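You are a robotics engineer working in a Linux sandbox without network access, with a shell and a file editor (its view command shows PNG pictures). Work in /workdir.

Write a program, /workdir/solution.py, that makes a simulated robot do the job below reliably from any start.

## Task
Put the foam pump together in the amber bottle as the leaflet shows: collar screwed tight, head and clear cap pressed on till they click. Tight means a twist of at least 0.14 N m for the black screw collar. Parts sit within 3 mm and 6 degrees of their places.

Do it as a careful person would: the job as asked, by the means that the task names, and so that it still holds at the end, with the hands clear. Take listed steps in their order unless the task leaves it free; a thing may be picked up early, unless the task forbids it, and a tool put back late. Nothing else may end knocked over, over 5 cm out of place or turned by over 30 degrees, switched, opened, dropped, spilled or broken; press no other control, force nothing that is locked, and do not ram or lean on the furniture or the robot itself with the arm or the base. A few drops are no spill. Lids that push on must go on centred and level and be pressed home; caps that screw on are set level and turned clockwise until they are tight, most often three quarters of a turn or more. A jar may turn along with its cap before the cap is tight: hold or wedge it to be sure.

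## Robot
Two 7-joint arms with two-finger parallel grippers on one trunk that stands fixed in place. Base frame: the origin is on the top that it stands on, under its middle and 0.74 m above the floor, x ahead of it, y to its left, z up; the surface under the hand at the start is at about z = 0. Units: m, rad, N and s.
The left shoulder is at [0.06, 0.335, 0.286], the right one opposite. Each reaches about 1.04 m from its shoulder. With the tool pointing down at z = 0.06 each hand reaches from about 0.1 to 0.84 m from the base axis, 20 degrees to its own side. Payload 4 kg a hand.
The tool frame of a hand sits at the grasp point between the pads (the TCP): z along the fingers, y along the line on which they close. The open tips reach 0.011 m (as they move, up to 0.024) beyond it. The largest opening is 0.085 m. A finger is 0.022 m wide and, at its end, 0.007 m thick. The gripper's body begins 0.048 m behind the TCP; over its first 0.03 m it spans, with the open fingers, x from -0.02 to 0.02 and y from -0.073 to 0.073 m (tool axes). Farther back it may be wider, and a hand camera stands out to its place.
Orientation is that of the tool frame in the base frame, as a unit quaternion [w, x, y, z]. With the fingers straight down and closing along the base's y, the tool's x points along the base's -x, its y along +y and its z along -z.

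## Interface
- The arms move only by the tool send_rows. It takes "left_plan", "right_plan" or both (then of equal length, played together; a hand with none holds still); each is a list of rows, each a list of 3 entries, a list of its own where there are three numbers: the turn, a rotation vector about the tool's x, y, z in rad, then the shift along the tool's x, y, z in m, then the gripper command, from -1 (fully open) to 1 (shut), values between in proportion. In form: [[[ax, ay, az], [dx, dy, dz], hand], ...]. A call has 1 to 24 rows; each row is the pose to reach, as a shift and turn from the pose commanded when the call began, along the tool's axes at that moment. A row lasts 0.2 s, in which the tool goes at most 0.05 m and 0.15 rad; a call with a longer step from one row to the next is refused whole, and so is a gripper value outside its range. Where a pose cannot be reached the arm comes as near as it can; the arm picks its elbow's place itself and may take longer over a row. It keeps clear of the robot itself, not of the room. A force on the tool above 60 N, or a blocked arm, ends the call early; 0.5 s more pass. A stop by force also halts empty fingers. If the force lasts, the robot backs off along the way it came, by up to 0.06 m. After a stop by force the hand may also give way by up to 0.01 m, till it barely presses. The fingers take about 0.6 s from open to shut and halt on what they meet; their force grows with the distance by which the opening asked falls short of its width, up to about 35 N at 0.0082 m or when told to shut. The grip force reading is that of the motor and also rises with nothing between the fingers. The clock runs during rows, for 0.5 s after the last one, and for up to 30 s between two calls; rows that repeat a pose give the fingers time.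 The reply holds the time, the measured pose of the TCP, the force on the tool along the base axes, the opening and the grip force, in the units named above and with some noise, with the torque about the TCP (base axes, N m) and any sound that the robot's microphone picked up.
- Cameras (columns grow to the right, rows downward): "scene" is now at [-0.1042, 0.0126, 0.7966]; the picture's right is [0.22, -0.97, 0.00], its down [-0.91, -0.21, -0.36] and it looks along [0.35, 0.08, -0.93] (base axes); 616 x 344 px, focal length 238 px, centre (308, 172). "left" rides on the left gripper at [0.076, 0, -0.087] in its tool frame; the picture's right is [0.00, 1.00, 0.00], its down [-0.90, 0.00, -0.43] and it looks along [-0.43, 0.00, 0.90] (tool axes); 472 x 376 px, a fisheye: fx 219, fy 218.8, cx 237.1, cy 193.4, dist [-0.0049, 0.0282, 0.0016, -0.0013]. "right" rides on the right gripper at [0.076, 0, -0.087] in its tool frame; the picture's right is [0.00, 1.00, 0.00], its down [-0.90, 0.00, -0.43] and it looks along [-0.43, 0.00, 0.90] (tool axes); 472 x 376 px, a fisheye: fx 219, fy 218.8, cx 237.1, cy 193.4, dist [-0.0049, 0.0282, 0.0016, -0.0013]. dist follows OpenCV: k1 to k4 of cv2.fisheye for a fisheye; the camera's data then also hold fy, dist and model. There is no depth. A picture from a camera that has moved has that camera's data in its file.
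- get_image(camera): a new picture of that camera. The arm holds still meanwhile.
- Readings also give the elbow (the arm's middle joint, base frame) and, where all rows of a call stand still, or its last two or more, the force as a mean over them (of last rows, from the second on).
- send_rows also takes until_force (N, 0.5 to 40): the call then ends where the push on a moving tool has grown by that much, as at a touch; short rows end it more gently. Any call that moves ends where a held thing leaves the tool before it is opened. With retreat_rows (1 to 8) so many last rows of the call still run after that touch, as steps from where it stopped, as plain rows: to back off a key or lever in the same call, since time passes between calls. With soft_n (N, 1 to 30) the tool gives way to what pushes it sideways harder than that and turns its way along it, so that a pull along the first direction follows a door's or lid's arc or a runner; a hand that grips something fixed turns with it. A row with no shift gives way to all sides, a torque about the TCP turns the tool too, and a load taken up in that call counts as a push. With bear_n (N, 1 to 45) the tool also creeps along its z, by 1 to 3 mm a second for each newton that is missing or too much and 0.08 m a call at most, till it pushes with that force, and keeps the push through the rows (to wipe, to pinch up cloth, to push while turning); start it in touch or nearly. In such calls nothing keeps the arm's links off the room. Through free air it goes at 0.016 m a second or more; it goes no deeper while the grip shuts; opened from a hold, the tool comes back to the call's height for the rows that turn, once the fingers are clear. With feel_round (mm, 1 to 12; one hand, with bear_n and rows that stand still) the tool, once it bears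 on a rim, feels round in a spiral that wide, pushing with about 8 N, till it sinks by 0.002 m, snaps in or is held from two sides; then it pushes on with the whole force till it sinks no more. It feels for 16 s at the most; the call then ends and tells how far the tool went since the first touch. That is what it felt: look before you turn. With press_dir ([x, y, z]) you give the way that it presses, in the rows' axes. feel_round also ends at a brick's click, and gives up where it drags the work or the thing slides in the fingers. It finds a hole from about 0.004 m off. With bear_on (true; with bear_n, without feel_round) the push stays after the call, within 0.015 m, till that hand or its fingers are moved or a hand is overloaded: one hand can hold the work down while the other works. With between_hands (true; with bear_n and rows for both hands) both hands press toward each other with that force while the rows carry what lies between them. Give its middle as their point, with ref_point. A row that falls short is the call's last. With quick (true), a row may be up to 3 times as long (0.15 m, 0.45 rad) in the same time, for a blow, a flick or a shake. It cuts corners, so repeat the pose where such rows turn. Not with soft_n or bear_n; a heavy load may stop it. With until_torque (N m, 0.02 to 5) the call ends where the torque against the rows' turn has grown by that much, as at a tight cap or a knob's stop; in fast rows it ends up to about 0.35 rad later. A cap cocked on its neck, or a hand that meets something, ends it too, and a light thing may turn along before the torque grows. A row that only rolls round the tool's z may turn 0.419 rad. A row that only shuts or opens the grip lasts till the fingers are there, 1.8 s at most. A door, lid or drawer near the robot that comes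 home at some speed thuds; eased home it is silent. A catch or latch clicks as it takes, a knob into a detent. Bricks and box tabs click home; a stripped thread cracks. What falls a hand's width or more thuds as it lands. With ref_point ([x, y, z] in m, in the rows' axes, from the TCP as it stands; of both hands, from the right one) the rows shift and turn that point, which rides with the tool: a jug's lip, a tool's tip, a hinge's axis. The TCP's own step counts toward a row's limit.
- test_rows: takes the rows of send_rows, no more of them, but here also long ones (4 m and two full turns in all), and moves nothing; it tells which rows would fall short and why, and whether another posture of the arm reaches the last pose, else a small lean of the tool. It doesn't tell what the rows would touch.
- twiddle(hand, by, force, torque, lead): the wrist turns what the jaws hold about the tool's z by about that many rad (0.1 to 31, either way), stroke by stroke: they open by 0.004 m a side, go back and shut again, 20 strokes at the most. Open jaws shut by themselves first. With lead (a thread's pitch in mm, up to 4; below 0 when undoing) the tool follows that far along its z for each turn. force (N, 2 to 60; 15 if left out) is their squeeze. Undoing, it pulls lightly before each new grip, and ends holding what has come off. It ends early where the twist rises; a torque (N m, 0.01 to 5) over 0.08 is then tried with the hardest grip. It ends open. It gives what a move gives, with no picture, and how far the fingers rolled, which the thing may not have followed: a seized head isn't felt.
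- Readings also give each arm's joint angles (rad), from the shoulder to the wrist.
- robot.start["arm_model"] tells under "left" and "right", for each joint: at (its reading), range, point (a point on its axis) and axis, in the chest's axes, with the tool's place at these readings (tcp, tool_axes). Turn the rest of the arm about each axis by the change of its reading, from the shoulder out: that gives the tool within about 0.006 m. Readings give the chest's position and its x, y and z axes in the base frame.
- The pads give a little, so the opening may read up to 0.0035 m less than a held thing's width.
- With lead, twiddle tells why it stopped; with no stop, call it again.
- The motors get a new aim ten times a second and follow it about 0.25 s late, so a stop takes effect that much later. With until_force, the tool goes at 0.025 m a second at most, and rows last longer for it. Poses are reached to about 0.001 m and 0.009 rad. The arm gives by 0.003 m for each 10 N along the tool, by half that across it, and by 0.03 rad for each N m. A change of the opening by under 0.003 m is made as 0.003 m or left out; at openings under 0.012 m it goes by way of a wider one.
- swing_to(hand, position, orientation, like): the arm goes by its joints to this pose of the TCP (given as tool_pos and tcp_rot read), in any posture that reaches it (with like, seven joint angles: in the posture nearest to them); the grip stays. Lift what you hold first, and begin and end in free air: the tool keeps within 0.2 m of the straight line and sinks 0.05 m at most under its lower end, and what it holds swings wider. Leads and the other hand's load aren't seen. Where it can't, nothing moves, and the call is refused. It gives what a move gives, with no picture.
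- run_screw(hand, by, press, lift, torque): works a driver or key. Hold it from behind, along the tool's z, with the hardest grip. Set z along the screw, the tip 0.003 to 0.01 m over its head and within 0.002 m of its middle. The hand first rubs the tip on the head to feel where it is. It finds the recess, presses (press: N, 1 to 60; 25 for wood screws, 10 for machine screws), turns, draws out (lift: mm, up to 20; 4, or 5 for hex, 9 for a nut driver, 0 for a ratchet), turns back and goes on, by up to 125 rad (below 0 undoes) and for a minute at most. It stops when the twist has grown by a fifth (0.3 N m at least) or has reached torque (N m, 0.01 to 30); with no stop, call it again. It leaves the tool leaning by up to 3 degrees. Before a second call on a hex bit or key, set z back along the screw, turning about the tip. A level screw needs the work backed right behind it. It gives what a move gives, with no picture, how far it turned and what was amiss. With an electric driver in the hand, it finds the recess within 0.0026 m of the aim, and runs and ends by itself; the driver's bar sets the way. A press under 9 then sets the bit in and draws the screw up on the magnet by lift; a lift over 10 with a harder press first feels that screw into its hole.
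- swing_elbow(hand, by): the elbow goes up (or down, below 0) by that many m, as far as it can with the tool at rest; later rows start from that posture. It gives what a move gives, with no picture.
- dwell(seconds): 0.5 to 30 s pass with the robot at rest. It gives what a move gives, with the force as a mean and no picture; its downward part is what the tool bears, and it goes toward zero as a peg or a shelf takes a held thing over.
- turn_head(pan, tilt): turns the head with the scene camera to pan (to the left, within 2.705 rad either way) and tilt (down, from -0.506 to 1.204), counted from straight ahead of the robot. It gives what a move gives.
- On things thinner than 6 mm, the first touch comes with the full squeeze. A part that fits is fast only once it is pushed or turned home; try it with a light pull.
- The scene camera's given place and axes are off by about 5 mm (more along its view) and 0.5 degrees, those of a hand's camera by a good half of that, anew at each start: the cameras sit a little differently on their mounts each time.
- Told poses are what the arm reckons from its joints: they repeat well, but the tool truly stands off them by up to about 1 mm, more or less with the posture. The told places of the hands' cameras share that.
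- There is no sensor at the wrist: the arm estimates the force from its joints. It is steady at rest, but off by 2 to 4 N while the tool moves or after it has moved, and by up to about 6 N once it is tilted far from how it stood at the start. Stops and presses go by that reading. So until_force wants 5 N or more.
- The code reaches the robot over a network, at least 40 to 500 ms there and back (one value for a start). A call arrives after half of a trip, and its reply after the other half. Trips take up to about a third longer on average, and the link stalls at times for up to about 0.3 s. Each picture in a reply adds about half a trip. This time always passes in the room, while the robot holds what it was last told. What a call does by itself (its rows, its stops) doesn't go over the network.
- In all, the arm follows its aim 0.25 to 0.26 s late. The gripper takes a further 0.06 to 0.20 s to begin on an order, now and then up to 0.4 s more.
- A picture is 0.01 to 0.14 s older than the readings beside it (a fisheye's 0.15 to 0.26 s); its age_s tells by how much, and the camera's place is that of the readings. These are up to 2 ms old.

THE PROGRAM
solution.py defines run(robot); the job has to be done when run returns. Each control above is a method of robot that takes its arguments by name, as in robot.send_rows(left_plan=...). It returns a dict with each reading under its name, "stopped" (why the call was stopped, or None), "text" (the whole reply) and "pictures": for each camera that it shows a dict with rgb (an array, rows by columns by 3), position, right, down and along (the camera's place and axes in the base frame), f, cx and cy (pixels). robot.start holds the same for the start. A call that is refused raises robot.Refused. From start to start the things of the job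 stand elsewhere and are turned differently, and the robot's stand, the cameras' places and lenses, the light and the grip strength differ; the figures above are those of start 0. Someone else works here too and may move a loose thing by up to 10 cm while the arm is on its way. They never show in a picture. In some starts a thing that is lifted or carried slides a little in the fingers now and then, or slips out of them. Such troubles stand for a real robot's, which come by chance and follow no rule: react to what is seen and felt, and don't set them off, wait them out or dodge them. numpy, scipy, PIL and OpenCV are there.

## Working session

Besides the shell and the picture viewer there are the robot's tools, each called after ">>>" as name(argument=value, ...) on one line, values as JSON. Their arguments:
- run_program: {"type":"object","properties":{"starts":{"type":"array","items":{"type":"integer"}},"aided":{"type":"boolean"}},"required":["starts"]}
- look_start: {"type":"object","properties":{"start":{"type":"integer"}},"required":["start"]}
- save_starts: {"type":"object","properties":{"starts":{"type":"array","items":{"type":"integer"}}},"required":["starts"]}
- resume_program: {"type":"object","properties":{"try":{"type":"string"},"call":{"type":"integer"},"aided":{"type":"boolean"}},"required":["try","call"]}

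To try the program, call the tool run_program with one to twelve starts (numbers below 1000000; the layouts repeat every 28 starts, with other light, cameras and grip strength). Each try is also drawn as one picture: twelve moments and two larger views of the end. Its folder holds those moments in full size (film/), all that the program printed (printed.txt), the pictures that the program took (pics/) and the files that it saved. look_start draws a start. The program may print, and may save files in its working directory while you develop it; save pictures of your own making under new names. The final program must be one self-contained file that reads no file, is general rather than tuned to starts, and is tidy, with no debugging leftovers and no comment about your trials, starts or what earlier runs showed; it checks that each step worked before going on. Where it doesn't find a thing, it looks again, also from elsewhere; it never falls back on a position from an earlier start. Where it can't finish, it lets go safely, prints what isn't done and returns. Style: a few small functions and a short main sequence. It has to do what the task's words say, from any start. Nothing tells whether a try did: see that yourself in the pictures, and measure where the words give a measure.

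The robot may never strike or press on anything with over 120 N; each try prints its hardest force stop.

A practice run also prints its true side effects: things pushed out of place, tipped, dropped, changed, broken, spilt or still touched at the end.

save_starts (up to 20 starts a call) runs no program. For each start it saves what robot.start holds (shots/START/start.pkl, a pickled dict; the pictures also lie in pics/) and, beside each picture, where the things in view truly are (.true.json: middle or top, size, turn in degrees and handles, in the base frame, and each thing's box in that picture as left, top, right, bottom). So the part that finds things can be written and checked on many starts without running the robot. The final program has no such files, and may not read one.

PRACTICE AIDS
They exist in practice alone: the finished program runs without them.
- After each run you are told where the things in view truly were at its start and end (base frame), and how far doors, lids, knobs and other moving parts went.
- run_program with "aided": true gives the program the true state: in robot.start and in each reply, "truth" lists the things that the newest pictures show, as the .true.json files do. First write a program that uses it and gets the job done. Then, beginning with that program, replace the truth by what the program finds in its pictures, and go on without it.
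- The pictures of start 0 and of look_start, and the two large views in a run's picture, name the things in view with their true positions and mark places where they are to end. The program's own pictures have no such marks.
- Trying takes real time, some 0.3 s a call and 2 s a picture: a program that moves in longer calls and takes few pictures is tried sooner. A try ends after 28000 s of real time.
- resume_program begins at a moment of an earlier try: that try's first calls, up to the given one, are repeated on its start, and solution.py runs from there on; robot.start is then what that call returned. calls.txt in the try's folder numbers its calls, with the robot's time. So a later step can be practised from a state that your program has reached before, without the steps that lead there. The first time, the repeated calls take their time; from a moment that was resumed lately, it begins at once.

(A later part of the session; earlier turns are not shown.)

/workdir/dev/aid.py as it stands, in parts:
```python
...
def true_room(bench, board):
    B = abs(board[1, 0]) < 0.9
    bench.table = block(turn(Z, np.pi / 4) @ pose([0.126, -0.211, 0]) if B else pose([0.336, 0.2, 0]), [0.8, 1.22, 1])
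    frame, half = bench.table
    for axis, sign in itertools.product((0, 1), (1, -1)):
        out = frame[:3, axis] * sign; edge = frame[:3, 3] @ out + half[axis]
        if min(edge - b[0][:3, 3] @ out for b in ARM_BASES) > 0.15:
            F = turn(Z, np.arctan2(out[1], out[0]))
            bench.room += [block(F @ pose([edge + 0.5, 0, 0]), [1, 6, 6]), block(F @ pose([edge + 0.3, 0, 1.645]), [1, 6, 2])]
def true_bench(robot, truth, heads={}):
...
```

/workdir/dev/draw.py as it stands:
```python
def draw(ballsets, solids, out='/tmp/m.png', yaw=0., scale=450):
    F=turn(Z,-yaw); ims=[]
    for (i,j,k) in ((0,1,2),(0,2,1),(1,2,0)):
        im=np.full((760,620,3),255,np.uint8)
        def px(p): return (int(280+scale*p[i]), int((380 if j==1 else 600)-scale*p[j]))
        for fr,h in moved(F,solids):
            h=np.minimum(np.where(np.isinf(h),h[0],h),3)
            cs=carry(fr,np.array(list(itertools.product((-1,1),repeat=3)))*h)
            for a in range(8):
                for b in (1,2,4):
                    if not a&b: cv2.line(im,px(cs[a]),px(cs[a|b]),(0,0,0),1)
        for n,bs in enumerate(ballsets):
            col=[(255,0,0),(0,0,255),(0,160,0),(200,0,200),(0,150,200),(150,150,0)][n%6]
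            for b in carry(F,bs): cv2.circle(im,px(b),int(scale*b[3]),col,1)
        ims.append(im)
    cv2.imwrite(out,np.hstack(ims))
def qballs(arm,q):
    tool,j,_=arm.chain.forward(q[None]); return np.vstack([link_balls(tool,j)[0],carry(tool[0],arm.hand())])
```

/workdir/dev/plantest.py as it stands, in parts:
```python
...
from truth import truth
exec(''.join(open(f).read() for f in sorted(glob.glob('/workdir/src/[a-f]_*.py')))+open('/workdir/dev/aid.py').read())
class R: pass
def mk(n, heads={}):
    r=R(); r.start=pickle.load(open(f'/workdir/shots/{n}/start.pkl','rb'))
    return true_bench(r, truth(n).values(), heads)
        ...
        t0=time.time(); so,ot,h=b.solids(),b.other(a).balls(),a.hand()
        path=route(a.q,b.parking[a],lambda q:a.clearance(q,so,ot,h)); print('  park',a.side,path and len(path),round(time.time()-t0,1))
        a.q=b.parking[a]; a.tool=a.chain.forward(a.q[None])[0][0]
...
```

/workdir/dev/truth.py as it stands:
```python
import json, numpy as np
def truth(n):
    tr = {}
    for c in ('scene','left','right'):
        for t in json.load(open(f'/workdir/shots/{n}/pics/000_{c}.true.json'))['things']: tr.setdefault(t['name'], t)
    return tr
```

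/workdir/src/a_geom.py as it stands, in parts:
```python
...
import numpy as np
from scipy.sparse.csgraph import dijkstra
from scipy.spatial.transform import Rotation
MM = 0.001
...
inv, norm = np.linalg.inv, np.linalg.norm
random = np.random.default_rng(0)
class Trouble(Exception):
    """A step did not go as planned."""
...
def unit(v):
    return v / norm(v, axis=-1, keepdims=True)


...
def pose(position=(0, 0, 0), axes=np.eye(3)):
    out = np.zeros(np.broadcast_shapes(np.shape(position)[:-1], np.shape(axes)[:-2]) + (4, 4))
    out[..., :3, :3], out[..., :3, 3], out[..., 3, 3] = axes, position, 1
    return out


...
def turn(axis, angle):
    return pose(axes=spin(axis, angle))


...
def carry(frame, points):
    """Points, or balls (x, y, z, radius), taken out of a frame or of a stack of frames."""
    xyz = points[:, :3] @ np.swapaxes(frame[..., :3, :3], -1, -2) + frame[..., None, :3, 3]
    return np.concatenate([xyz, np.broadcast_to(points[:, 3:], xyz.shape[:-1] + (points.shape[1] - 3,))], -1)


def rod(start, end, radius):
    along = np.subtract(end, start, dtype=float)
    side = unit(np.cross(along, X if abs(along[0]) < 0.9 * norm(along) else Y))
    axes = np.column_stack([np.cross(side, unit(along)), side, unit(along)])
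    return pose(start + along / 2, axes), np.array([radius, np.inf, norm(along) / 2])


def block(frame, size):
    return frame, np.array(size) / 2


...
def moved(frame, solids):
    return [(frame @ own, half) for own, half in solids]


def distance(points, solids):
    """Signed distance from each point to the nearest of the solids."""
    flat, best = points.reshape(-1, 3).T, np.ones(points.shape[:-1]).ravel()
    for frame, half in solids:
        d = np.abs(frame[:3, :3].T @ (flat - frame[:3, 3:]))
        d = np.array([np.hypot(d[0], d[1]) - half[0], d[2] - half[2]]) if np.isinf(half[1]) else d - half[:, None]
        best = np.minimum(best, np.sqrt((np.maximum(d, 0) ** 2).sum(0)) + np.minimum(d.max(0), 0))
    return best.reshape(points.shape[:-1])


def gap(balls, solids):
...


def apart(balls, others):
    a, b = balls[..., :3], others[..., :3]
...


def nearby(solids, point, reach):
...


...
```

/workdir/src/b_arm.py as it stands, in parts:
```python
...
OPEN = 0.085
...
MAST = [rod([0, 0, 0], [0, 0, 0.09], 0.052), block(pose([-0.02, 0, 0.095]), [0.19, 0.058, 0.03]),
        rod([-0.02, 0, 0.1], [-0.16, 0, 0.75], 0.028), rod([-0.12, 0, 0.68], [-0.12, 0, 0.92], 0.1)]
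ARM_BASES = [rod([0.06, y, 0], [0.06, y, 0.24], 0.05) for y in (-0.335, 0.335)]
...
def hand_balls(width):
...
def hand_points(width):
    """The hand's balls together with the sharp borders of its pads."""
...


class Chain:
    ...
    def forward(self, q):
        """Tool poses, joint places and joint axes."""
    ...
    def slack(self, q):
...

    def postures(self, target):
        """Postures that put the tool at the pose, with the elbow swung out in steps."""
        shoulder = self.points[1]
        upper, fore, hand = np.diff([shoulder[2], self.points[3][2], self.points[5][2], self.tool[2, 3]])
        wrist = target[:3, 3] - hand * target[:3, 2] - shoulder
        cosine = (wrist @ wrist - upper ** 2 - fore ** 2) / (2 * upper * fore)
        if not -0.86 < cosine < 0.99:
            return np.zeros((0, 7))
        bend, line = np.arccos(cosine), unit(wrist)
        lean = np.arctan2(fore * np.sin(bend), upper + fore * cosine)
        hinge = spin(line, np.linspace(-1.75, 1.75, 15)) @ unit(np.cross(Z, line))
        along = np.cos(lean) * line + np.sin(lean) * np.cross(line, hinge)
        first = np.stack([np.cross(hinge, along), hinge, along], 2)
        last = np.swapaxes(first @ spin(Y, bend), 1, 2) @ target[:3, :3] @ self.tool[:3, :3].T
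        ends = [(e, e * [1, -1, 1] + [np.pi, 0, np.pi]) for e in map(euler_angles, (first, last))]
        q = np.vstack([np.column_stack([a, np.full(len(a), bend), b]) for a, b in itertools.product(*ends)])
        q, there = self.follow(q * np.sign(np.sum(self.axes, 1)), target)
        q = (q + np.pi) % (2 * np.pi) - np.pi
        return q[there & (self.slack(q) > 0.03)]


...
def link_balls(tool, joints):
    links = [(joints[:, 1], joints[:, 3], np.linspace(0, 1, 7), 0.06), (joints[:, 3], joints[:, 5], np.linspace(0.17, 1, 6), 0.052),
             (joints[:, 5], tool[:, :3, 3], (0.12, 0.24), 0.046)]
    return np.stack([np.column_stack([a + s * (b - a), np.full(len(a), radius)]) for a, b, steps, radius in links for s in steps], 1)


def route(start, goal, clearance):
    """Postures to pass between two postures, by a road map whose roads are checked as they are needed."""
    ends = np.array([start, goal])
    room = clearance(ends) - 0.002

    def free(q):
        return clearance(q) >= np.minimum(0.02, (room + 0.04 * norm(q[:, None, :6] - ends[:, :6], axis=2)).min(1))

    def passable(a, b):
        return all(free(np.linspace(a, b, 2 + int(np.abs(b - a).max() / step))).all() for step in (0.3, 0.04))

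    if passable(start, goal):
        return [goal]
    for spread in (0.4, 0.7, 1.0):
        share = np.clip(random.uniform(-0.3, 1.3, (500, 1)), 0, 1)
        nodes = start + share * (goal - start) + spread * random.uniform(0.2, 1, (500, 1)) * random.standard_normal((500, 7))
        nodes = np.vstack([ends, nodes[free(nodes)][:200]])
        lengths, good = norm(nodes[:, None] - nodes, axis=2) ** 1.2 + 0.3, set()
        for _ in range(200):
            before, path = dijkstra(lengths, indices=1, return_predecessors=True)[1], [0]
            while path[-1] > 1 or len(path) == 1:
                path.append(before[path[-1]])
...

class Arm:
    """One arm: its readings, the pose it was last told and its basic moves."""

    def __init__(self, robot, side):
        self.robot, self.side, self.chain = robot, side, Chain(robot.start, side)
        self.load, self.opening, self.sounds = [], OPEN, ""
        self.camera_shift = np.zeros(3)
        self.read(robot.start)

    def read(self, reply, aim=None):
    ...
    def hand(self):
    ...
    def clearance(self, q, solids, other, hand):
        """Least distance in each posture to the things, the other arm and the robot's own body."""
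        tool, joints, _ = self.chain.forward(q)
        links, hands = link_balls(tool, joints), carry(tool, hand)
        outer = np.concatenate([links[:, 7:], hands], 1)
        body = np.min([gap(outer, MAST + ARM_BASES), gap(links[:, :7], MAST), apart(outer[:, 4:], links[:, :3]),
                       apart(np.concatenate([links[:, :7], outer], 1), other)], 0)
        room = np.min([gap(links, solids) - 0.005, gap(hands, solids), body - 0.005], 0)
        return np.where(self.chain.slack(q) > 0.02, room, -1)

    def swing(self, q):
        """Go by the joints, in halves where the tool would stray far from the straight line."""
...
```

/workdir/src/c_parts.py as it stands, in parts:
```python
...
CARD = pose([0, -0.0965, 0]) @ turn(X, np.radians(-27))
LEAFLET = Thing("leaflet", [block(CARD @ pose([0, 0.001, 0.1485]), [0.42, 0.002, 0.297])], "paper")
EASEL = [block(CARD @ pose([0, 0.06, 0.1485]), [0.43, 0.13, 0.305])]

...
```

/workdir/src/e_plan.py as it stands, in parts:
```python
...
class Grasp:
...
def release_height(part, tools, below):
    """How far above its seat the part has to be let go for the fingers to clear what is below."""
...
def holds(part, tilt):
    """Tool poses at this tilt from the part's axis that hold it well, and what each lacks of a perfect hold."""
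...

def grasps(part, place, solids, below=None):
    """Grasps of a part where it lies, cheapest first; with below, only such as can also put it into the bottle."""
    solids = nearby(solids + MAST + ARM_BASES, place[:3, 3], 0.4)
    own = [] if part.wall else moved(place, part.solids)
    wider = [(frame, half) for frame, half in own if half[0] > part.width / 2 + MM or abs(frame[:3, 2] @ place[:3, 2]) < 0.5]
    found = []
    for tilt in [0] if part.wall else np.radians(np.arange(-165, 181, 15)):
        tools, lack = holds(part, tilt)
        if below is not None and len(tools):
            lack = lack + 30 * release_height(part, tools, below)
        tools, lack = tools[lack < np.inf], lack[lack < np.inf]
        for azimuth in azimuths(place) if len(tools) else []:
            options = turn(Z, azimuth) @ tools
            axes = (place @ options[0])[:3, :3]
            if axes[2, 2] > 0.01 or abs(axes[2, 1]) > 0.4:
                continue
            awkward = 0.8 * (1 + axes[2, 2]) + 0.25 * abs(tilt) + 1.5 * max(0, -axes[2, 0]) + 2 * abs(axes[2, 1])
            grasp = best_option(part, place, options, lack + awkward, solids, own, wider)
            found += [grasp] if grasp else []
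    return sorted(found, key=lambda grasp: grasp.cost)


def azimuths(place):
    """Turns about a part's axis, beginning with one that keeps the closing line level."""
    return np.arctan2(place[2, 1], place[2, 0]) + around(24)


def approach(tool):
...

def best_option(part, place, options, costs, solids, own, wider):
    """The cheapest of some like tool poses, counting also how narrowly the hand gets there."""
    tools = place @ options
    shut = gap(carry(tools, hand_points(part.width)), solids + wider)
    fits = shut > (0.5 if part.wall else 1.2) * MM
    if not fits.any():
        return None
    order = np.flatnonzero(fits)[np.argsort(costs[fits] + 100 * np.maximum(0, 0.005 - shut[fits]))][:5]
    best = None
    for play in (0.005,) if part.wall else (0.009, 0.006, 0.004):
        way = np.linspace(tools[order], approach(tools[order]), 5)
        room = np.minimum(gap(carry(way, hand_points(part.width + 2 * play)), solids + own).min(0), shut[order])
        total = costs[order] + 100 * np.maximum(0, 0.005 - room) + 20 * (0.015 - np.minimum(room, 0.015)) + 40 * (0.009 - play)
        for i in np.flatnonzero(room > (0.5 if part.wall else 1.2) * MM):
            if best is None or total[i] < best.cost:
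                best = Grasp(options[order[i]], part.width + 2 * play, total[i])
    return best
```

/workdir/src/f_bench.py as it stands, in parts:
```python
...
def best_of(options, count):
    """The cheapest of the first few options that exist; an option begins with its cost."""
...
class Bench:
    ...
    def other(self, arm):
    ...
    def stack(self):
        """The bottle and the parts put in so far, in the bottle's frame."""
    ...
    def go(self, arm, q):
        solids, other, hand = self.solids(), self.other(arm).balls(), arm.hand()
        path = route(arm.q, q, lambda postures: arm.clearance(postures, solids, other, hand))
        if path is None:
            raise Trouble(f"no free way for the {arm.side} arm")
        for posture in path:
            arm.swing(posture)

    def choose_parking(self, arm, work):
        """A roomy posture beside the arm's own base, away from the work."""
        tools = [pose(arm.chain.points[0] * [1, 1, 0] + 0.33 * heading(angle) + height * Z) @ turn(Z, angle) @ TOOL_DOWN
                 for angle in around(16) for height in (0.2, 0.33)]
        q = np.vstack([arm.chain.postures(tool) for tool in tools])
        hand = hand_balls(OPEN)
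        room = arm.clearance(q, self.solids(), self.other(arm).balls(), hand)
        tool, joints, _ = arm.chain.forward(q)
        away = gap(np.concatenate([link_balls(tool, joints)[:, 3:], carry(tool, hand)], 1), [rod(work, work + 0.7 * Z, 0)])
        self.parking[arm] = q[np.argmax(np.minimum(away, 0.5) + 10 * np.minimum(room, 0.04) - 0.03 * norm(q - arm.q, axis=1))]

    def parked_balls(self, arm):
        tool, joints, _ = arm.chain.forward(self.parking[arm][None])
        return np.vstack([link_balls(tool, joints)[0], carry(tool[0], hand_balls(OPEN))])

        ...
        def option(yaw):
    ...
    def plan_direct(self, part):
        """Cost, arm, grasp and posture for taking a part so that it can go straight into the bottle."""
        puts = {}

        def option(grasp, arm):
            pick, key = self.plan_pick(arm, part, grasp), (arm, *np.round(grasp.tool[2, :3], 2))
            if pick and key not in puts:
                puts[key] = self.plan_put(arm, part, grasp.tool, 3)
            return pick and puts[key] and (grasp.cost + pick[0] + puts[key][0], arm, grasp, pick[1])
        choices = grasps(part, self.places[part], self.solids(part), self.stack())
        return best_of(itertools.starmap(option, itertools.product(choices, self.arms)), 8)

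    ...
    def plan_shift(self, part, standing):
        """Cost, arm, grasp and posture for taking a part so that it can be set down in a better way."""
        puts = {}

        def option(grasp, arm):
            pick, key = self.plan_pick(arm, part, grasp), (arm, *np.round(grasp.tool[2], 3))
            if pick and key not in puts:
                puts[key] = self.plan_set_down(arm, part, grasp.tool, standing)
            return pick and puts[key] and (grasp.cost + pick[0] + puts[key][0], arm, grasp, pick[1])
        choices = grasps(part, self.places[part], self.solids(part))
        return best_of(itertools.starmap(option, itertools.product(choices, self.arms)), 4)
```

View /tmp/m.png

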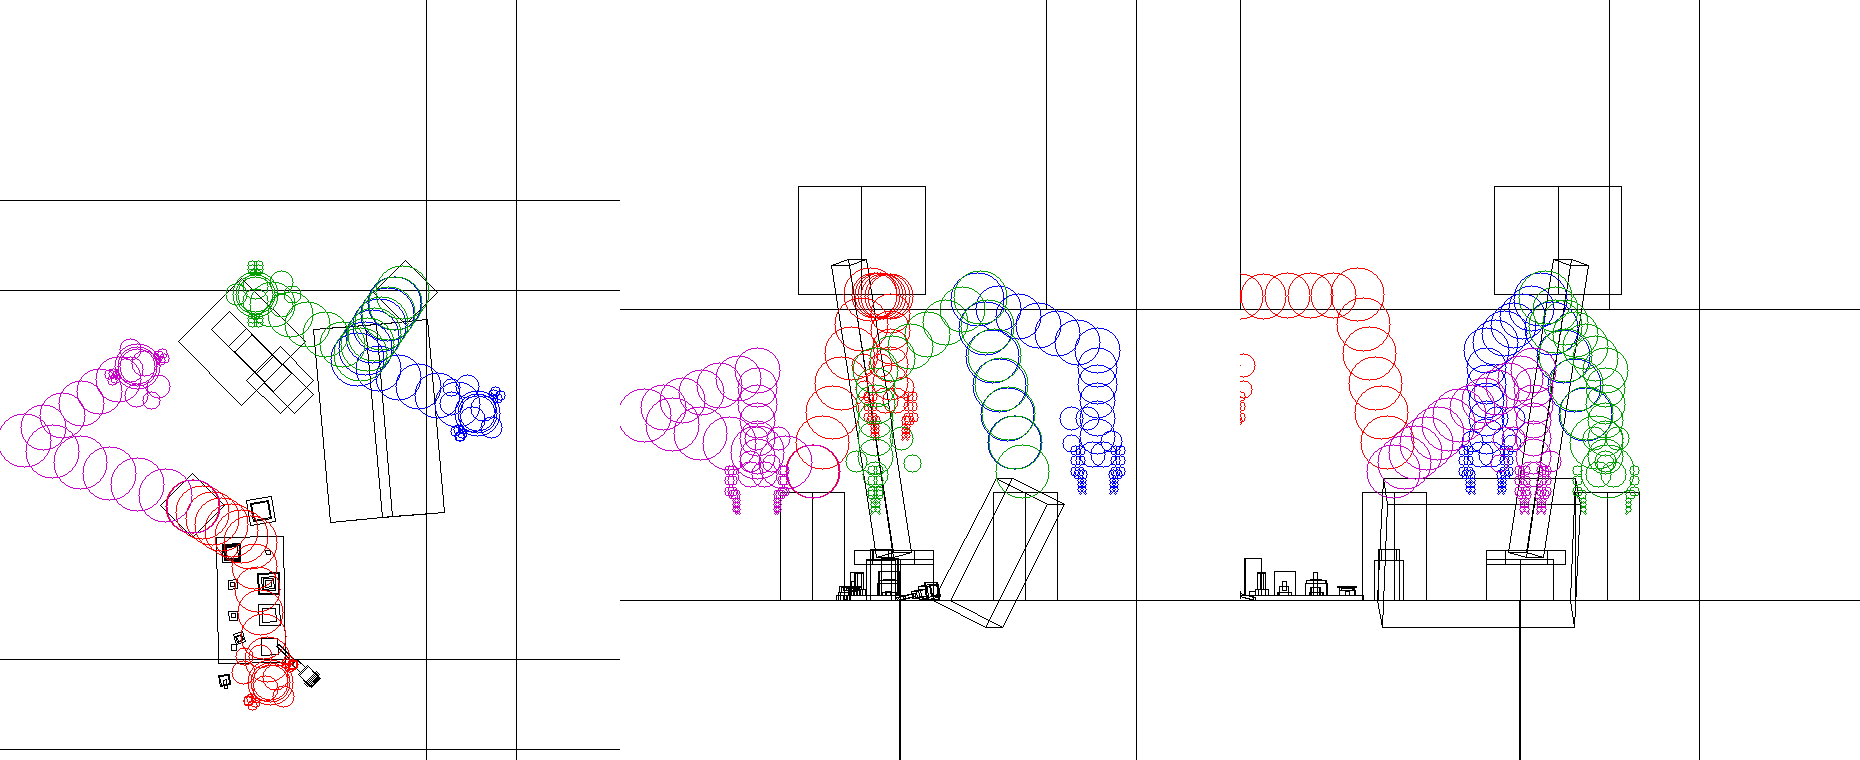

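```bash
cd /workdir && python3 - <<'E'
def sub(p,a,b,c=1):
    s=open(p).read(); assert a in s,(p,a); open(p,'w').write(s.replace(a,b,c))
sub('src/c_parts.py','EASEL = [block(CARD @ pose([0, 0.06, 0.1485]), [0.43, 0.13, 0.305])]',
'''EASEL = [block(CARD @ pose([0, 0.005, 0.1485]), [0.43, 0.016, 0.3]), block(pose([0, 0.03, 0.06]), [0.42, 0.13, 0.12]),
         block(pose([0, 0.04, 0.1]), [0.42, 0.075, 0.2])]''')
sub('src/b_arm.py','''    links = [(joints[:, 1], joints[:, 3], np.linspace(0, 1, 7), 0.06), (joints[:, 3], joints[:, 5], np.linspace(0.17, 1, 6), 0.052),
             (joints[:, 5], tool[:, :3, 3], (0.12, 0.24), 0.046)]
    return np.stack([np.column_stack([a + s * (b - a), np.full(len(a), radius)]) for a, b, steps, radius in links for s in steps], 1)''',
'''    """Balls along the upper arm, forearm and wrist; the first is the shoulder."""
    links = [(joints[:, 1], joints[:, 3], np.linspace(0, 1, 7)), (joints[:, 3], joints[:, 5], np.linspace(0.17, 1, 6)),
             (joints[:, 5], tool[:, :3, 3], (0.12, 0.24))]
    centres = np.stack([a + s * (b - a) for a, b, steps in links for s in steps], 1)
    radii = MM * np.array([60, 56, 52, 50, 52, 56, 62, 54, 50, 46, 46, 50, 52, 48, 44])
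    return np.dstack([centres, np.broadcast_to(radii, centres.shape[:2])])''')
sub('src/b_arm.py','gap(links, solids) - 0.005','gap(links[:, 1:], solids) - 0.005')
sub('src/b_arm.py','''    def free(q):
        return clearance(q) >= np.minimum(0.02, (room''','''    def free(q):
        return clearance(q) >= np.minimum(margin, (room''')
sub('src/b_arm.py','def route(start, goal, clearance):','def route(start, goal, clearance, margin):')
s=open('src/b_arm.py').read()
a=s.index('    for spread in (0.4, 0.7, 1.0):'); b=s.index('class Arm:')
s=s[:a]+'''    share = np.clip(random.uniform(-0.3, 1.3, (800, 1)), 0, 1)
    nodes = start + share * (goal - start) + random.uniform(0.1, 0.9, (800, 1)) * random.standard_normal((800, 7))
    nodes = np.vstack([ends, nodes[free(nodes)][:200]])
    lengths, good = norm(nodes[:, None] - nodes, axis=2) ** 1.2 + 0.3, set()
    for _ in range(150):
        before, path = dijkstra(lengths, indices=1, return_predecessors=True)[1], [0]
        while path[-1] > 1 or len(path) == 1:
            path.append(before[path[-1]])
        if path[-1] < 0:
            break
        for a, b in set(zip(path, path[1:])) - good:
            if passable(nodes[a], nodes[b]):
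                good.add((a, b))
            else:
                lengths[a, b] = lengths[b, a] = 0
        if good >= set(zip(path, path[1:])):
            return list(nodes[path[1:]])
    return None


'''+s[b:]
open('src/b_arm.py','w').write(s)
sub('src/f_bench.py','''        path = route(arm.q, q, lambda postures: arm.clearance(postures, solids, other, hand))
        if path is None:
            raise Trouble(f"no free way for the {arm.side} arm")
        for posture in path:
            arm.swing(posture)
''','''        for margin in (0.025, 0.018, 0.012, 0.008):
            path = route(arm.q, q, lambda postures: arm.clearance(postures, solids, other, hand), margin)
            if path:
                for posture in path:
                    arm.swing(posture)
                return
        raise Trouble(f"no free way for the {arm.side} arm")
''')
s=open('src/f_bench.py').read()
a=s.index('    def choose_parking'); b=s.index('    def parked_balls')
s=s[:a]+'''    def choose_parking(self, arm, work):
        """A roomy, compact posture away from the work, and not far from the way the arm stands."""
        q = arm.q + random.standard_normal((5000, 7)) * [0.9, 0.5, 0.8, 0.5, 0.5, 0.5, 0]
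        tool, joints, _ = arm.chain.forward(q)
        balls = np.concatenate([link_balls(tool, joints), tool[:, None, :, 3] * [1, 1, 1, 0.05]], 1)
        span = norm(balls[..., :2] - arm.chain.points[0][:2], axis=2).max(1)
        fit = (span < 0.42) & (balls[..., 2].min(1) > 0.22) & (balls[..., 2].max(1) < 0.9) & (arm.chain.slack(q) > 0)
        q, balls = q[fit], balls[fit]
        room = arm.clearance(q, self.solids(), self.other(arm).balls(), hand_balls(OPEN))
        away = np.minimum(distance(balls[..., :3], [rod(work, work + 0.6 * Z, 0)]), 0.5)
        self.parking[arm] = q[np.argmax(away.mean(1) + away[:, 4:].min(1) + 10 * np.minimum(room, 0.04) - 0.05 * norm(q - arm.q, axis=1))]

'''+s[b:]
open('src/f_bench.py','w').write(s)
sub('dev/aid.py',"bench.room += [block(F @ pose([edge + 0.5, 0, 0]), [1, 6, 6]), block(F @ pose([edge + 0.3, 0, 1.645]), [1, 6, 2])]",
"bench.room += [s for s in [block(F @ pose([edge + 0.5, 0, 0]), [1, 6, 6]), block(F @ pose([edge + 0.3, 0, 1.645]), [1, 6, 2])] if min(gap(a.balls(), [s]) for a in bench.arms) > -0.025]")
sub('dev/plantest.py',"lambda q:a.clearance(q,so,ot,h));","lambda q:a.clearance(q,so,ot,h),0.025);")
# lazy grasps
s=open('src/e_plan.py').read()
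a=s.index('def grasps('); b=s.index('def azimuths')
s=s[:a]+'''def grasps(part, place, solids, below=None):
    """Grasps of a part where it lies, cheapest first; with below, only such as can also put it into the bottle."""
    solids = nearby(solids + MAST + ARM_BASES, place[:3, 3], 0.3)
    kinds, found = [], []
    for tilt in [0] if part.wall else np.radians(np.arange(-165, 181, 15)):
        tools, lack = holds(part, tilt)
        for azimuth in azimuths(place) if len(tools) else []:
            axes = (place @ turn(Z, azimuth) @ tools[0])[:3, :3]
            if axes[2, 2] < 0.01 and abs(axes[2, 1]) < 0.4:
                awkward = 0.8 * (1 + axes[2, 2]) + 0.25 * abs(tilt) + 1.5 * max(0, -axes[2, 0]) + 2 * abs(axes[2, 1])
                kinds.append((awkward + lack.min(), tilt, turn(Z, azimuth) @ tools, lack + awkward))
    drops = {}
    for bound, tilt, options, costs in sorted(kinds, key=lambda kind: kind[0]):
        found.sort(key=lambda grasp: -grasp.cost)
        while found and found[-1].cost < bound + 0.3:
            yield found.pop()
        if tilt not in drops:
            drops[tilt] = 0 if below is None else 30 * release_height(part, options, below)
        costs = costs + drops[tilt]
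        found += best_option(part, place, options[costs < np.inf], costs[costs < np.inf], solids)
    yield from sorted(found, key=lambda grasp: grasp.cost)


'''+s[b:]
a=s.index('def best_option(')
s=s[:a]+'''def best_option(part, place, options, costs, solids):
    """The cheapest of some like tool poses, if any fits, counting also how narrowly the hand gets there."""
    own = [] if part.wall else moved(place, part.solids)
    wider = [(frame, half) for frame, half in own if half[0] > part.width / 2 + MM or abs(frame[:3, 2] @ place[:3, 2]) < 0.5]
    tools, least = place @ options, (0.5 if part.wall else 1.2) * MM
    if not len(tools):
        return []
    shut = gap(carry(tools, hand_points(part.width)), solids + wider)
    order = np.argsort(costs + 100 * np.maximum(0, 0.005 - shut) + 100 * (shut < least))[:4]
    order, found = order[shut[order] > least], []
    for play in ((0.005,) if part.wall else (0.009, 0.006, 0.004)) if len(order) else ():
        way = np.linspace(tools[order], approach(tools[order]), 5)
        room = np.minimum(gap(carry(way, hand_points(part.width + 2 * play)), solids + own).min(0), shut[order])
        total = costs[order] + 100 * np.maximum(0, 0.005 - room) + 20 * np.maximum(0, 0.012 - room) + 40 * (0.009 - play)
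        found += [Grasp(options[i], part.width + 2 * play, cost) for i, cost, fits in zip(order, total, room > least) if fits]
        if room[0] > 0.005:
            break
    return sorted(found, key=lambda grasp: grasp.cost)[:1]

'''
open('src/e_plan.py','w').write(s)
sub('src/f_bench.py','''        return best_of(itertools.starmap(option, itertools.product(choices, self.arms)), 8)''','''        return best_of((option(grasp, arm) for grasp in choices for arm in self.arms), 8)''')
sub('src/f_bench.py','''        return best_of(itertools.starmap(option, itertools.product(choices, self.arms)), 4)''','''        return best_of((option(grasp, arm) for grasp in choices for arm in self.arms), 4)''')
sub('src/a_geom.py','''    flat, best = points.reshape(-1, 3).T, np.ones(points.shape[:-1]).ravel()
    for frame, half in solids:
        d = np.abs(frame[:3, :3].T @ (flat - frame[:3, 3:]))
        d = np.array([np.hypot(d[0], d[1]) - half[0], d[2] - half[2]]) if np.isinf(half[1]) else d - half[:, None]
        best = np.minimum(best, np.sqrt((np.maximum(d, 0) ** 2).sum(0)) + np.minimum(d.max(0), 0))
    return best.reshape(points.shape[:-1])
''','''    flat, best = np.ascontiguousarray(points.reshape(-1, 3).T), np.ones(points.shape[:-1]).ravel()
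    for frame, half in solids:
        x, y, z = np.abs(frame[:3, :3].T @ flat - (frame[:3, 3] @ frame[:3, :3])[:, None])
        x, y, z = (np.sqrt(x * x + y * y) - half[0], -1.0, z - half[2]) if np.isinf(half[1]) else (x - half[0], y - half[1], z - half[2])
        outside = np.sqrt(np.maximum(x, 0) ** 2 + np.maximum(y, 0) ** 2 + np.maximum(z, 0) ** 2)
        best = np.minimum(best, np.where(outside > 0, outside, np.maximum(np.maximum(x, y), z)))
    return best.reshape(points.shape[:-1])
''')
E
export OMP_NUM_THREADS=1 OPENBLAS_NUM_THREADS=1; python3 dev/plantest.py 4 10 > /tmp/o1 & python3 dev/plantest.py 24 11 ; wait; cat /tmp/o1
```

```text
start 24 [(array([-0.11,  0.53,  0.23]), array([0.031])), (array([ 0.26, -0.52,  0.23]), array([0.059]))] 0.4
  park left None 0.8
  park right 1 0.0
  neck seal            r c3.5 g2.2 tilt  -0 vert  0 h 16 op 5 0.2
  pump barrel          l c1.5 g0.3 tilt  -0 vert  0 h110 op 9 0.3
  pump spring          r c2.0 g0.8 tilt  -0 vert  0 h 48 op 9 0.9
  teal piston          r c0.8 g0.1 tilt  -0 vert  0 h 34 op 9 0.2
  black screw collar   r c0.7 g0.1 tilt  -0 vert  0 h 22 op 9 0.2
  yellow gauze insert  l c1.8 g1.0 tilt  -0 vert  0 h 22 op 9 0.6
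  white pump head      l c3.9 g2.4 tilt  60 vert 30 h 12 op 9 0.6
  clear dust cap       l c1.3 g0.1 tilt  -0 vert  0 h 22 op 9 0.2
start 4 [(array([0.34, 0.12, 0.38]), array([-0.011])), (array([ 0.05, -0.65,  0.85]), array([0.084]))] 0.4
  park left None 0.5
  park right 1 0.0
  neck seal            NONE | stand NONE | lie NONE 0.4
  pump barrel          r c1.3 g0.7 tilt  75 vert  6 h112 op 9 0.7
  pump spring          r c3.0 g1.0 tilt -15 vert 15 h 48 op 9 1.0
  teal piston          r c1.8 g0.2 tilt -15 vert 15 h 36 op 9 1.0
  black screw collar   l c1.8 g0.2 tilt -15 vert 15 h 22 op 9 0.7
  yellow gauze insert  r c2.9 g1.0 tilt  -0 vert  0 h 22 op 9 0.8
  white pump head      NONE | stand NONE | lie r c3.5 g1.5 tilt 120 vert 60 h 14 op 9 4.2
  clear dust cap       r c1.9 g0.2 tilt -15 vert 15 h 22 op 9 0.9
start 10 [(array([0.25, 0.26, 0.55]), array([0.021])), (array([ 0.04, -0.7 ,  0.66]), array([0.149]))] 0.4
  park left None 0.5
  park right 1 0.0
  neck seal            l c3.2 g2.2 tilt  -0 vert  0 h 16 op 5 0.2
  pump barrel          r c2.1 g0.4 tilt -15 vert 15 h110 op 9 0.8
  pump spring          l c2.1 g1.0 tilt -15 vert 15 h 48 op 9 1.1
  teal piston          l c1.1 g0.2 tilt  -0 vert  0 h 38 op 9 0.2
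  black screw collar   l c1.1 g0.1 tilt  -0 vert  0 h 22 op 9 0.3
  yellow gauze insert  r c3.3 g1.0 tilt  -0 vert  0 h 22 op 9 0.7
  white pump head      NONE | stand NONE | lie r c3.9 g2.8 tilt 120 vert 60 h  8 op 6 4.3
  clear dust cap       l c1.3 g0.2 tilt -15 vert 15 h 22 op 9 0.8Traceback (most recent call last):
  File "/workdir/dev/plantest.py", line 15, in <module>
    t0=time.time(); b=mk(n)
                      ~~^^^
  File "/workdir/dev/plantest.py", line 8, in mk
    return true_bench(r, truth(n).values(), heads)
  File "<string>", line 678, in true_bench
  File "<string>", line 544, in choose_parking
    return _wrapfunc(a, 'argmax', axis=axis, out=out, **kwds)
    return bound(*args, **kwds)
ValueError: attempt to get argmax of an empty sequence
```

```bash
cd /workdir && cat > dev/sub.py <<'E'
def sub(p,a,b,c=1):
    p='/workdir/'+p; s=open(p).read(); assert a in s,(p,a); open(p,'w').write(s.replace(a,b,c))
def between(p,a,b,new):
    p='/workdir/'+p; s=open(p).read(); i=s.index(a); j=s.index(b,i+1) if b else len(s); open(p,'w').write(s[:i]+new+s[j:])
E
python3 - <<'E'
import sys; sys.path.insert(0,'dev')
from sub import *
sub('src/b_arm.py','''        room = np.min([gap(links[:, 1:], solids) - 0.005, gap(hands, solids), body - 0.005], 0)
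        return np.where(self.chain.slack(q) > 0.02, room, -1)
''','''        return np.min([gap(links[:, 1:], solids) - 0.005, gap(hands, solids), body - 0.005], 0)
''')
sub('src/b_arm.py','def route(start, goal, clearance, margin):','def route(chain, start, goal, clearance, margin):')
sub('src/b_arm.py','''    nodes = np.vstack([ends, nodes[free(nodes)][:200]])''','''    nodes = chain.within(nodes)
    nodes = np.vstack([ends, nodes[free(nodes)][:200]])''')
sub('src/b_arm.py','''    def postures(self''','''    def within(self, q):
        return np.clip(q, self.low + 0.1, self.high - 0.1)

    def postures(self''')
sub('src/f_bench.py','route(arm.q, q,','route(arm.chain, arm.q, q,')
sub('dev/plantest.py','route(a.q,','route(a.chain,a.q,')
sub('src/f_bench.py','q = arm.q + random.standard_normal((5000, 7)) * [0.9, 0.5, 0.8, 0.5, 0.5, 0.5, 0]','q = arm.chain.within(arm.q + random.standard_normal((5000, 7)) * [0.9, 0.5, 0.8, 0.5, 0.5, 0.5, 0])')
sub('src/f_bench.py',' & (arm.chain.slack(q) > 0)','')
E
cat > /tmp/t.py <<'E'
import sys; sys.argv=['x']
exec(open('/workdir/dev/plantest.py').read()); exec(open('/workdir/dev/draw.py').read())
for n in (24,4):
  b=mk(n); L,Rr=b.arms
  print(np.round(b.parking[L],2),np.round(b.parking[Rr],2), L.q)
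  so,ot,h=b.solids(),Rr.balls(),L.hand()
  print(L.clearance(np.linspace(L.q,b.parking[L],20),so,ot,h).round(3))
  q=L.chain.within(L.q+random.standard_normal((500,7))*.5); print(np.percentile(L.clearance(q,so,ot,h),[10,50,75,90,100]).round(3))
T=b.places[SEAL]@next(grasps(SEAL,b.places[SEAL],b.solids(SEAL),b.stack())).tool; q=L.chain.postures(T); h=hand_balls(.05)
c=L.clearance(q,b.solids(SEAL),b.parked_balls(Rr),h[h[:,3]>.02]); print(c.max()); q=q[c.argmax()]; B=qballs(L,q)
print(np.round(distance(B[:15,:3],b.solids(SEAL))-B[:15,3],3), apart(B,b.parked_balls(Rr)), gap(B[7:],MAST+ARM_BASES))
draw([B,b.parked_balls(Rr),b.parked_balls(L)],b.solids()+MAST+ARM_BASES,yaw=np.pi/4)
E
python3 /tmp/t.py
```

```text
[-0.86  1.07  0.72  2.07  0.55  1.32  2.47] [-1.13  0.6  -1.02  1.79  0.55  1.65  2.48] [ 0.093  0.36  -0.569  1.473  0.195  1.365  2.471]
[ 0.031  0.    -0.001  0.003 -0.014 -0.014  0.007  0.024  0.056  0.094
  0.09   0.086  0.077  0.068  0.062  0.06   0.059  0.05   0.045  0.044]
[-0.073  0.012  0.063  0.106  0.18 ]
[-1.58 -0.47 -1.01  2.43 -1.34  1.19 -2.76] [-0.18 -1.1   0.36  1.48  0.15  0.63 -2.47] [-1.803 -0.419 -1.59   1.96  -0.45   1.208 -2.761]
[-0.011 -0.009 -0.007 -0.005 -0.002 -0.     0.002  0.005  0.007  0.01
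  0.013  0.016  0.018  0.021  0.024  0.028  0.031  0.034  0.038  0.039]
[-0.218 -0.065 -0.027  0.001  0.039]
-0.002990179334886679
[0.026 0.002 0.022 0.057 0.094 0.132 0.169 0.189 0.21  0.235 0.233 0.216
 0.211 0.18  0.15 ] 0.030057318266935834 0.011443910345661484
```

```bash
cd /workdir && python3 - <<'E'
import sys; sys.path.insert(0,'dev')
from sub import *
sub('src/b_arm.py','[60, 56, 52, 50, 52, 56, 62, 54, 50, 46, 46, 50, 52, 48, 44]','[60, 49, 48, 48, 48, 52, 60, 50, 46, 43, 43, 47, 51, 47, 43]')
between('src/b_arm.py','def route(','class Arm:','''def route(chain, start, goal, clearance, margin):
    """Postures to pass between two postures, from two random trees that grow until they meet."""
    ends = np.array([start, goal])
    room = clearance(ends) - 0.002

    def passable(a, b, count):
        q = np.linspace(a, b, count).reshape(-1, 7)
        need = np.minimum(margin, (room + 0.03 * norm(q[:, None, :6] - ends[:, :6], axis=2)).min(1))
        return (clearance(q) >= need).reshape(count, -1).all(0)

    def joined(a, b):
        return all(passable(a, b, 2 + int(np.abs(b - a).max() / step))[0] for step in (0.3, 0.04))

    trees = [[[start]], [[goal]]]
    for _ in range(25):
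        tips = [np.array([path[-1] for path in tree]) for tree in trees]
        spans = cdist(*tips) * random.uniform(1, 1.5, (len(tips[0]), len(tips[1])))
        for i, j in zip(*np.unravel_index(np.argsort(spans, None)[:6], spans.shape)):
            if joined(tips[0][i], tips[1][j]):
                path = trees[0][i] + trees[1][j][::-1]
                short = [0]
                while short[-1] < len(path) - 1:
                    short.append(next(k for k in range(len(path) - 1, 0, -1) if k == short[-1] + 1 or joined(path[short[-1]], path[k])))
                return [path[k] for k in short[1:]]
        for tree, own in zip(trees, tips):
            aims = chain.within(start + random.random((30, 1)) * (goal - start) + 0.7 * random.standard_normal((30, 7)))
            nearest = cdist(aims, own).argmin(1)
            steps = own[nearest] + 0.6 * unit(aims - own[nearest])
            good = passable(own[nearest], steps, 10) & (chain.slack(steps) > 0.05)
            tree += [tree[i] + [step] for i, step in zip(nearest[good], steps[good])]
    return None


''')
sub('src/a_geom.py','from scipy.sparse.csgraph import dijkstra','from scipy.spatial.distance import cdist')
E
export OMP_NUM_THREADS=1 OPENBLAS_NUM_THREADS=1; python3 dev/plantest.py 4 5 9 10 11 12 15 0 1 2 3 6 7 8 > /tmp/o1 & python3 dev/plantest.py 13 14 16 17 18 19 20 21 22 23 24 25 26 27 > /tmp/o2; wait; grep -h -E "start|NONE|None|park" /tmp/o1 /tmp/o2 | cut -c1-200
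```

```text
start 4 [(array([0.22, 0.31, 0.27]), array([-0.008])), (array([ 0.05, -0.65,  0.85]), array([0.084]))] 0.4
  park left 1 0.0
  park right 1 0.0
  white pump head      NONE | stand NONE | lie r c3.5 g1.5 tilt 120 vert 60 h 14 op 9 4.4
start 5 [(array([0.39, 0.23, 0.42]), array([-0.001])), (array([-0.15, -0.25,  0.85]), array([0.064]))] 0.3
  park left None 1.2
  park right 1 0.0
start 9 [(array([0.34, 0.15, 0.24]), array([0.023])), (array([-0.01, -0.59,  0.64]), array([0.092]))] 0.3
  park left 2 0.0
  park right 1 0.0
start 10 [(array([0.16, 0.17, 0.3 ]), array([0.024])), (array([-0.14, -0.55,  0.54]), array([0.149]))] 0.4
  park left 3 0.0
  park right 1 0.0
  white pump head      NONE | stand NONE | lie r c4.4 g2.8 tilt 120 vert 60 h  8 op 6 5.0
start 11 [(array([0.44, 0.2 , 0.25]), array([0.022])), (array([ 0.05, -0.63,  0.82]), array([0.015]))] 0.3
  park left 3 0.2
  park right 1 0.0
  pump barrel          NONE | stand NONE | lie NONE 0.6
  white pump head      NONE | stand NONE | lie NONE 0.4
start 12 [(array([0.38, 0.14, 0.54]), array([0.024])), (array([-0.14, -0.21,  0.82]), array([0.134]))] 0.2
  park left None 1.3
  park right 1 0.0
start 15 [(array([0.36, 0.08, 0.36]), array([0.01])), (array([-0.1 , -0.58,  0.81]), array([0.048]))] 0.3
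  park left 2 0.0
  park right 1 0.0
  white pump head      NONE | stand NONE | lie NONE 0.6
start 0 [(array([0.09, 0.43, 0.79]), array([0.015])), (array([ 0.39, -0.47,  0.25]), array([0.004]))] 0.2
  park left 1 0.0
  park right 1 0.0
  white pump head      NONE | stand NONE | lie NONE 2.8
start 1 [(array([0.06, 0.53, 0.58]), array([0.119])), (array([ 0.35, -0.47,  0.24]), array([0.059]))] 0.4
  park left 1 0.0
  park right 1 0.0
start 2 [(array([0.07, 0.58, 0.23]), array([0.02])), (array([ 0.4 , -0.39,  0.32]), array([0.073]))] 0.3
  park left 3 0.0
  park right 1 0.0
  white pump head      NONE | stand NONE | lie NONE 0.3
start 3 [(array([0.45, 0.4 , 0.88]), array([0.014])), (array([ 0.12, -0.52,  0.22]), array([0.064]))] 0.2
  park left 2 0.0
  park right 1 0.0
  neck seal            NONE | stand NONE | lie NONE 0.3
  white pump head      NONE | stand NONE | lie r c3.9 g2.9 tilt 120 vert 60 h  8 op 4 2.7
start 6 [(array([0.26, 0.5 , 0.65]), array([0.057])), (array([ 0.18, -0.49,  0.24]), array([0.063]))] 0.3
  park left 1 0.0
  park right 1 0.0
  neck seal            NONE | stand NONE | lie NONE 0.0
  pump barrel          NONE | stand NONE | lie NONE 0.4
start 7 [(array([0.43, 0.42, 0.31]), array([0.036])), (array([ 0.32, -0.51,  0.4 ]), array([0.077]))] 0.4
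  park left 3 0.1
  park right 1 0.0
  pump barrel          NONE | stand NONE | lie NONE 0.4
start 8 [(array([0.04, 0.38, 0.83]), array([0.036])), (array([ 0.29, -0.47,  0.23]), array([0.014]))] 0.3
  park left 1 0.0
  park right 2 0.1
  neck seal            NONE | stand NONE | lie NONE 0.2
start 13 [(array([0.11, 0.49, 0.32]), array([0.049])), (array([ 0.04, -0.61,  0.23]), array([0.067]))] 0.4
  park left 1 0.0
  park right 1 0.0
start 14 [(array([0.32, 0.5 , 0.25]), array([0.008])), (array([ 0.44, -0.47,  0.36]), array([0.022]))] 0.4
  park left 3 0.1
  park right 2 0.1
start 16 [(array([-0.27,  0.12,  0.81]), array([0.11])), (array([ 0.33, -0.47,  0.25]), array([0.113]))] 0.5
  park left 3 0.2
  park right 1 0.0
start 17 [(array([0.25, 0.47, 0.23]), array([0.046])), (array([ 0.11, -0.48,  0.26]), array([0.048]))] 0.5
  park left 2 0.1
  park right 1 0.0
  white pump head      NONE | stand NONE | lie NONE 0.4
start 18 [(array([-0.28,  0.26,  0.47]), array([0.064])), (array([ 0.19, -0.5 ,  0.28]), array([0.054]))] 0.3
  park left 3 0.1
  park right 1 0.0
start 19 [(array([-0.24,  0.17,  0.47]), array([0.06])), (array([ 0.38, -0.51,  0.34]), array([0.076]))] 0.3
  park left 2 0.2
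  park right 1 0.0
  white pump head      NONE | stand NONE | lie NONE 0.5
start 20 [(array([0.26, 0.52, 0.29]), array([0.053])), (array([ 0.3 , -0.46,  0.73]), array([0.05]))] 0.4
  park left 1 0.0
  park right 1 0.0
  neck seal            NONE | stand NONE | lie NONE 0.2
start 21 [(array([0.15, 0.47, 0.66]), array([0.109])), (array([ 0.39, -0.57,  0.32]), array([0.066]))] 0.5
  park left 1 0.0
  park right 1 0.0
start 22 [(array([-0.33,  0.25,  0.67]), array([0.027])), (array([ 0.32, -0.46,  0.37]), array([0.083]))] 0.3
  park left 3 0.1
  park right 1 0.0
start 23 [(array([0.28, 0.5 , 0.72]), array([0.024])), (array([ 0.14, -0.5 ,  0.26]), array([0.058]))] 0.3
  park left 1 0.0
  park right 1 0.0
start 24 [(array([-0.28,  0.13,  0.51]), array([0.031])), (array([ 0.32, -0.61,  0.28]), array([0.06]))] 0.3
  park left 2 0.1
  park right 2 0.1
start 25 [(array([-0.22,  0.47,  0.32]), array([0.042])), (array([ 0.3 , -0.6 ,  0.23]), array([0.052]))] 0.2
  park left 2 0.1
  park right 1 0.0
start 26 [(array([0.03, 0.47, 0.77]), array([0.052])), (array([ 0.34, -0.46,  0.32]), array([0.088]))] 0.3
  park left 1 0.0
  park right 1 0.0
start 27 [(array([-0.36,  0.29,  0.22]), array([0.06])), (array([ 0.03, -0.65,  0.24]), array([0.061]))] 0.3
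  park left 2 0.1
  park right 1 0.0
```

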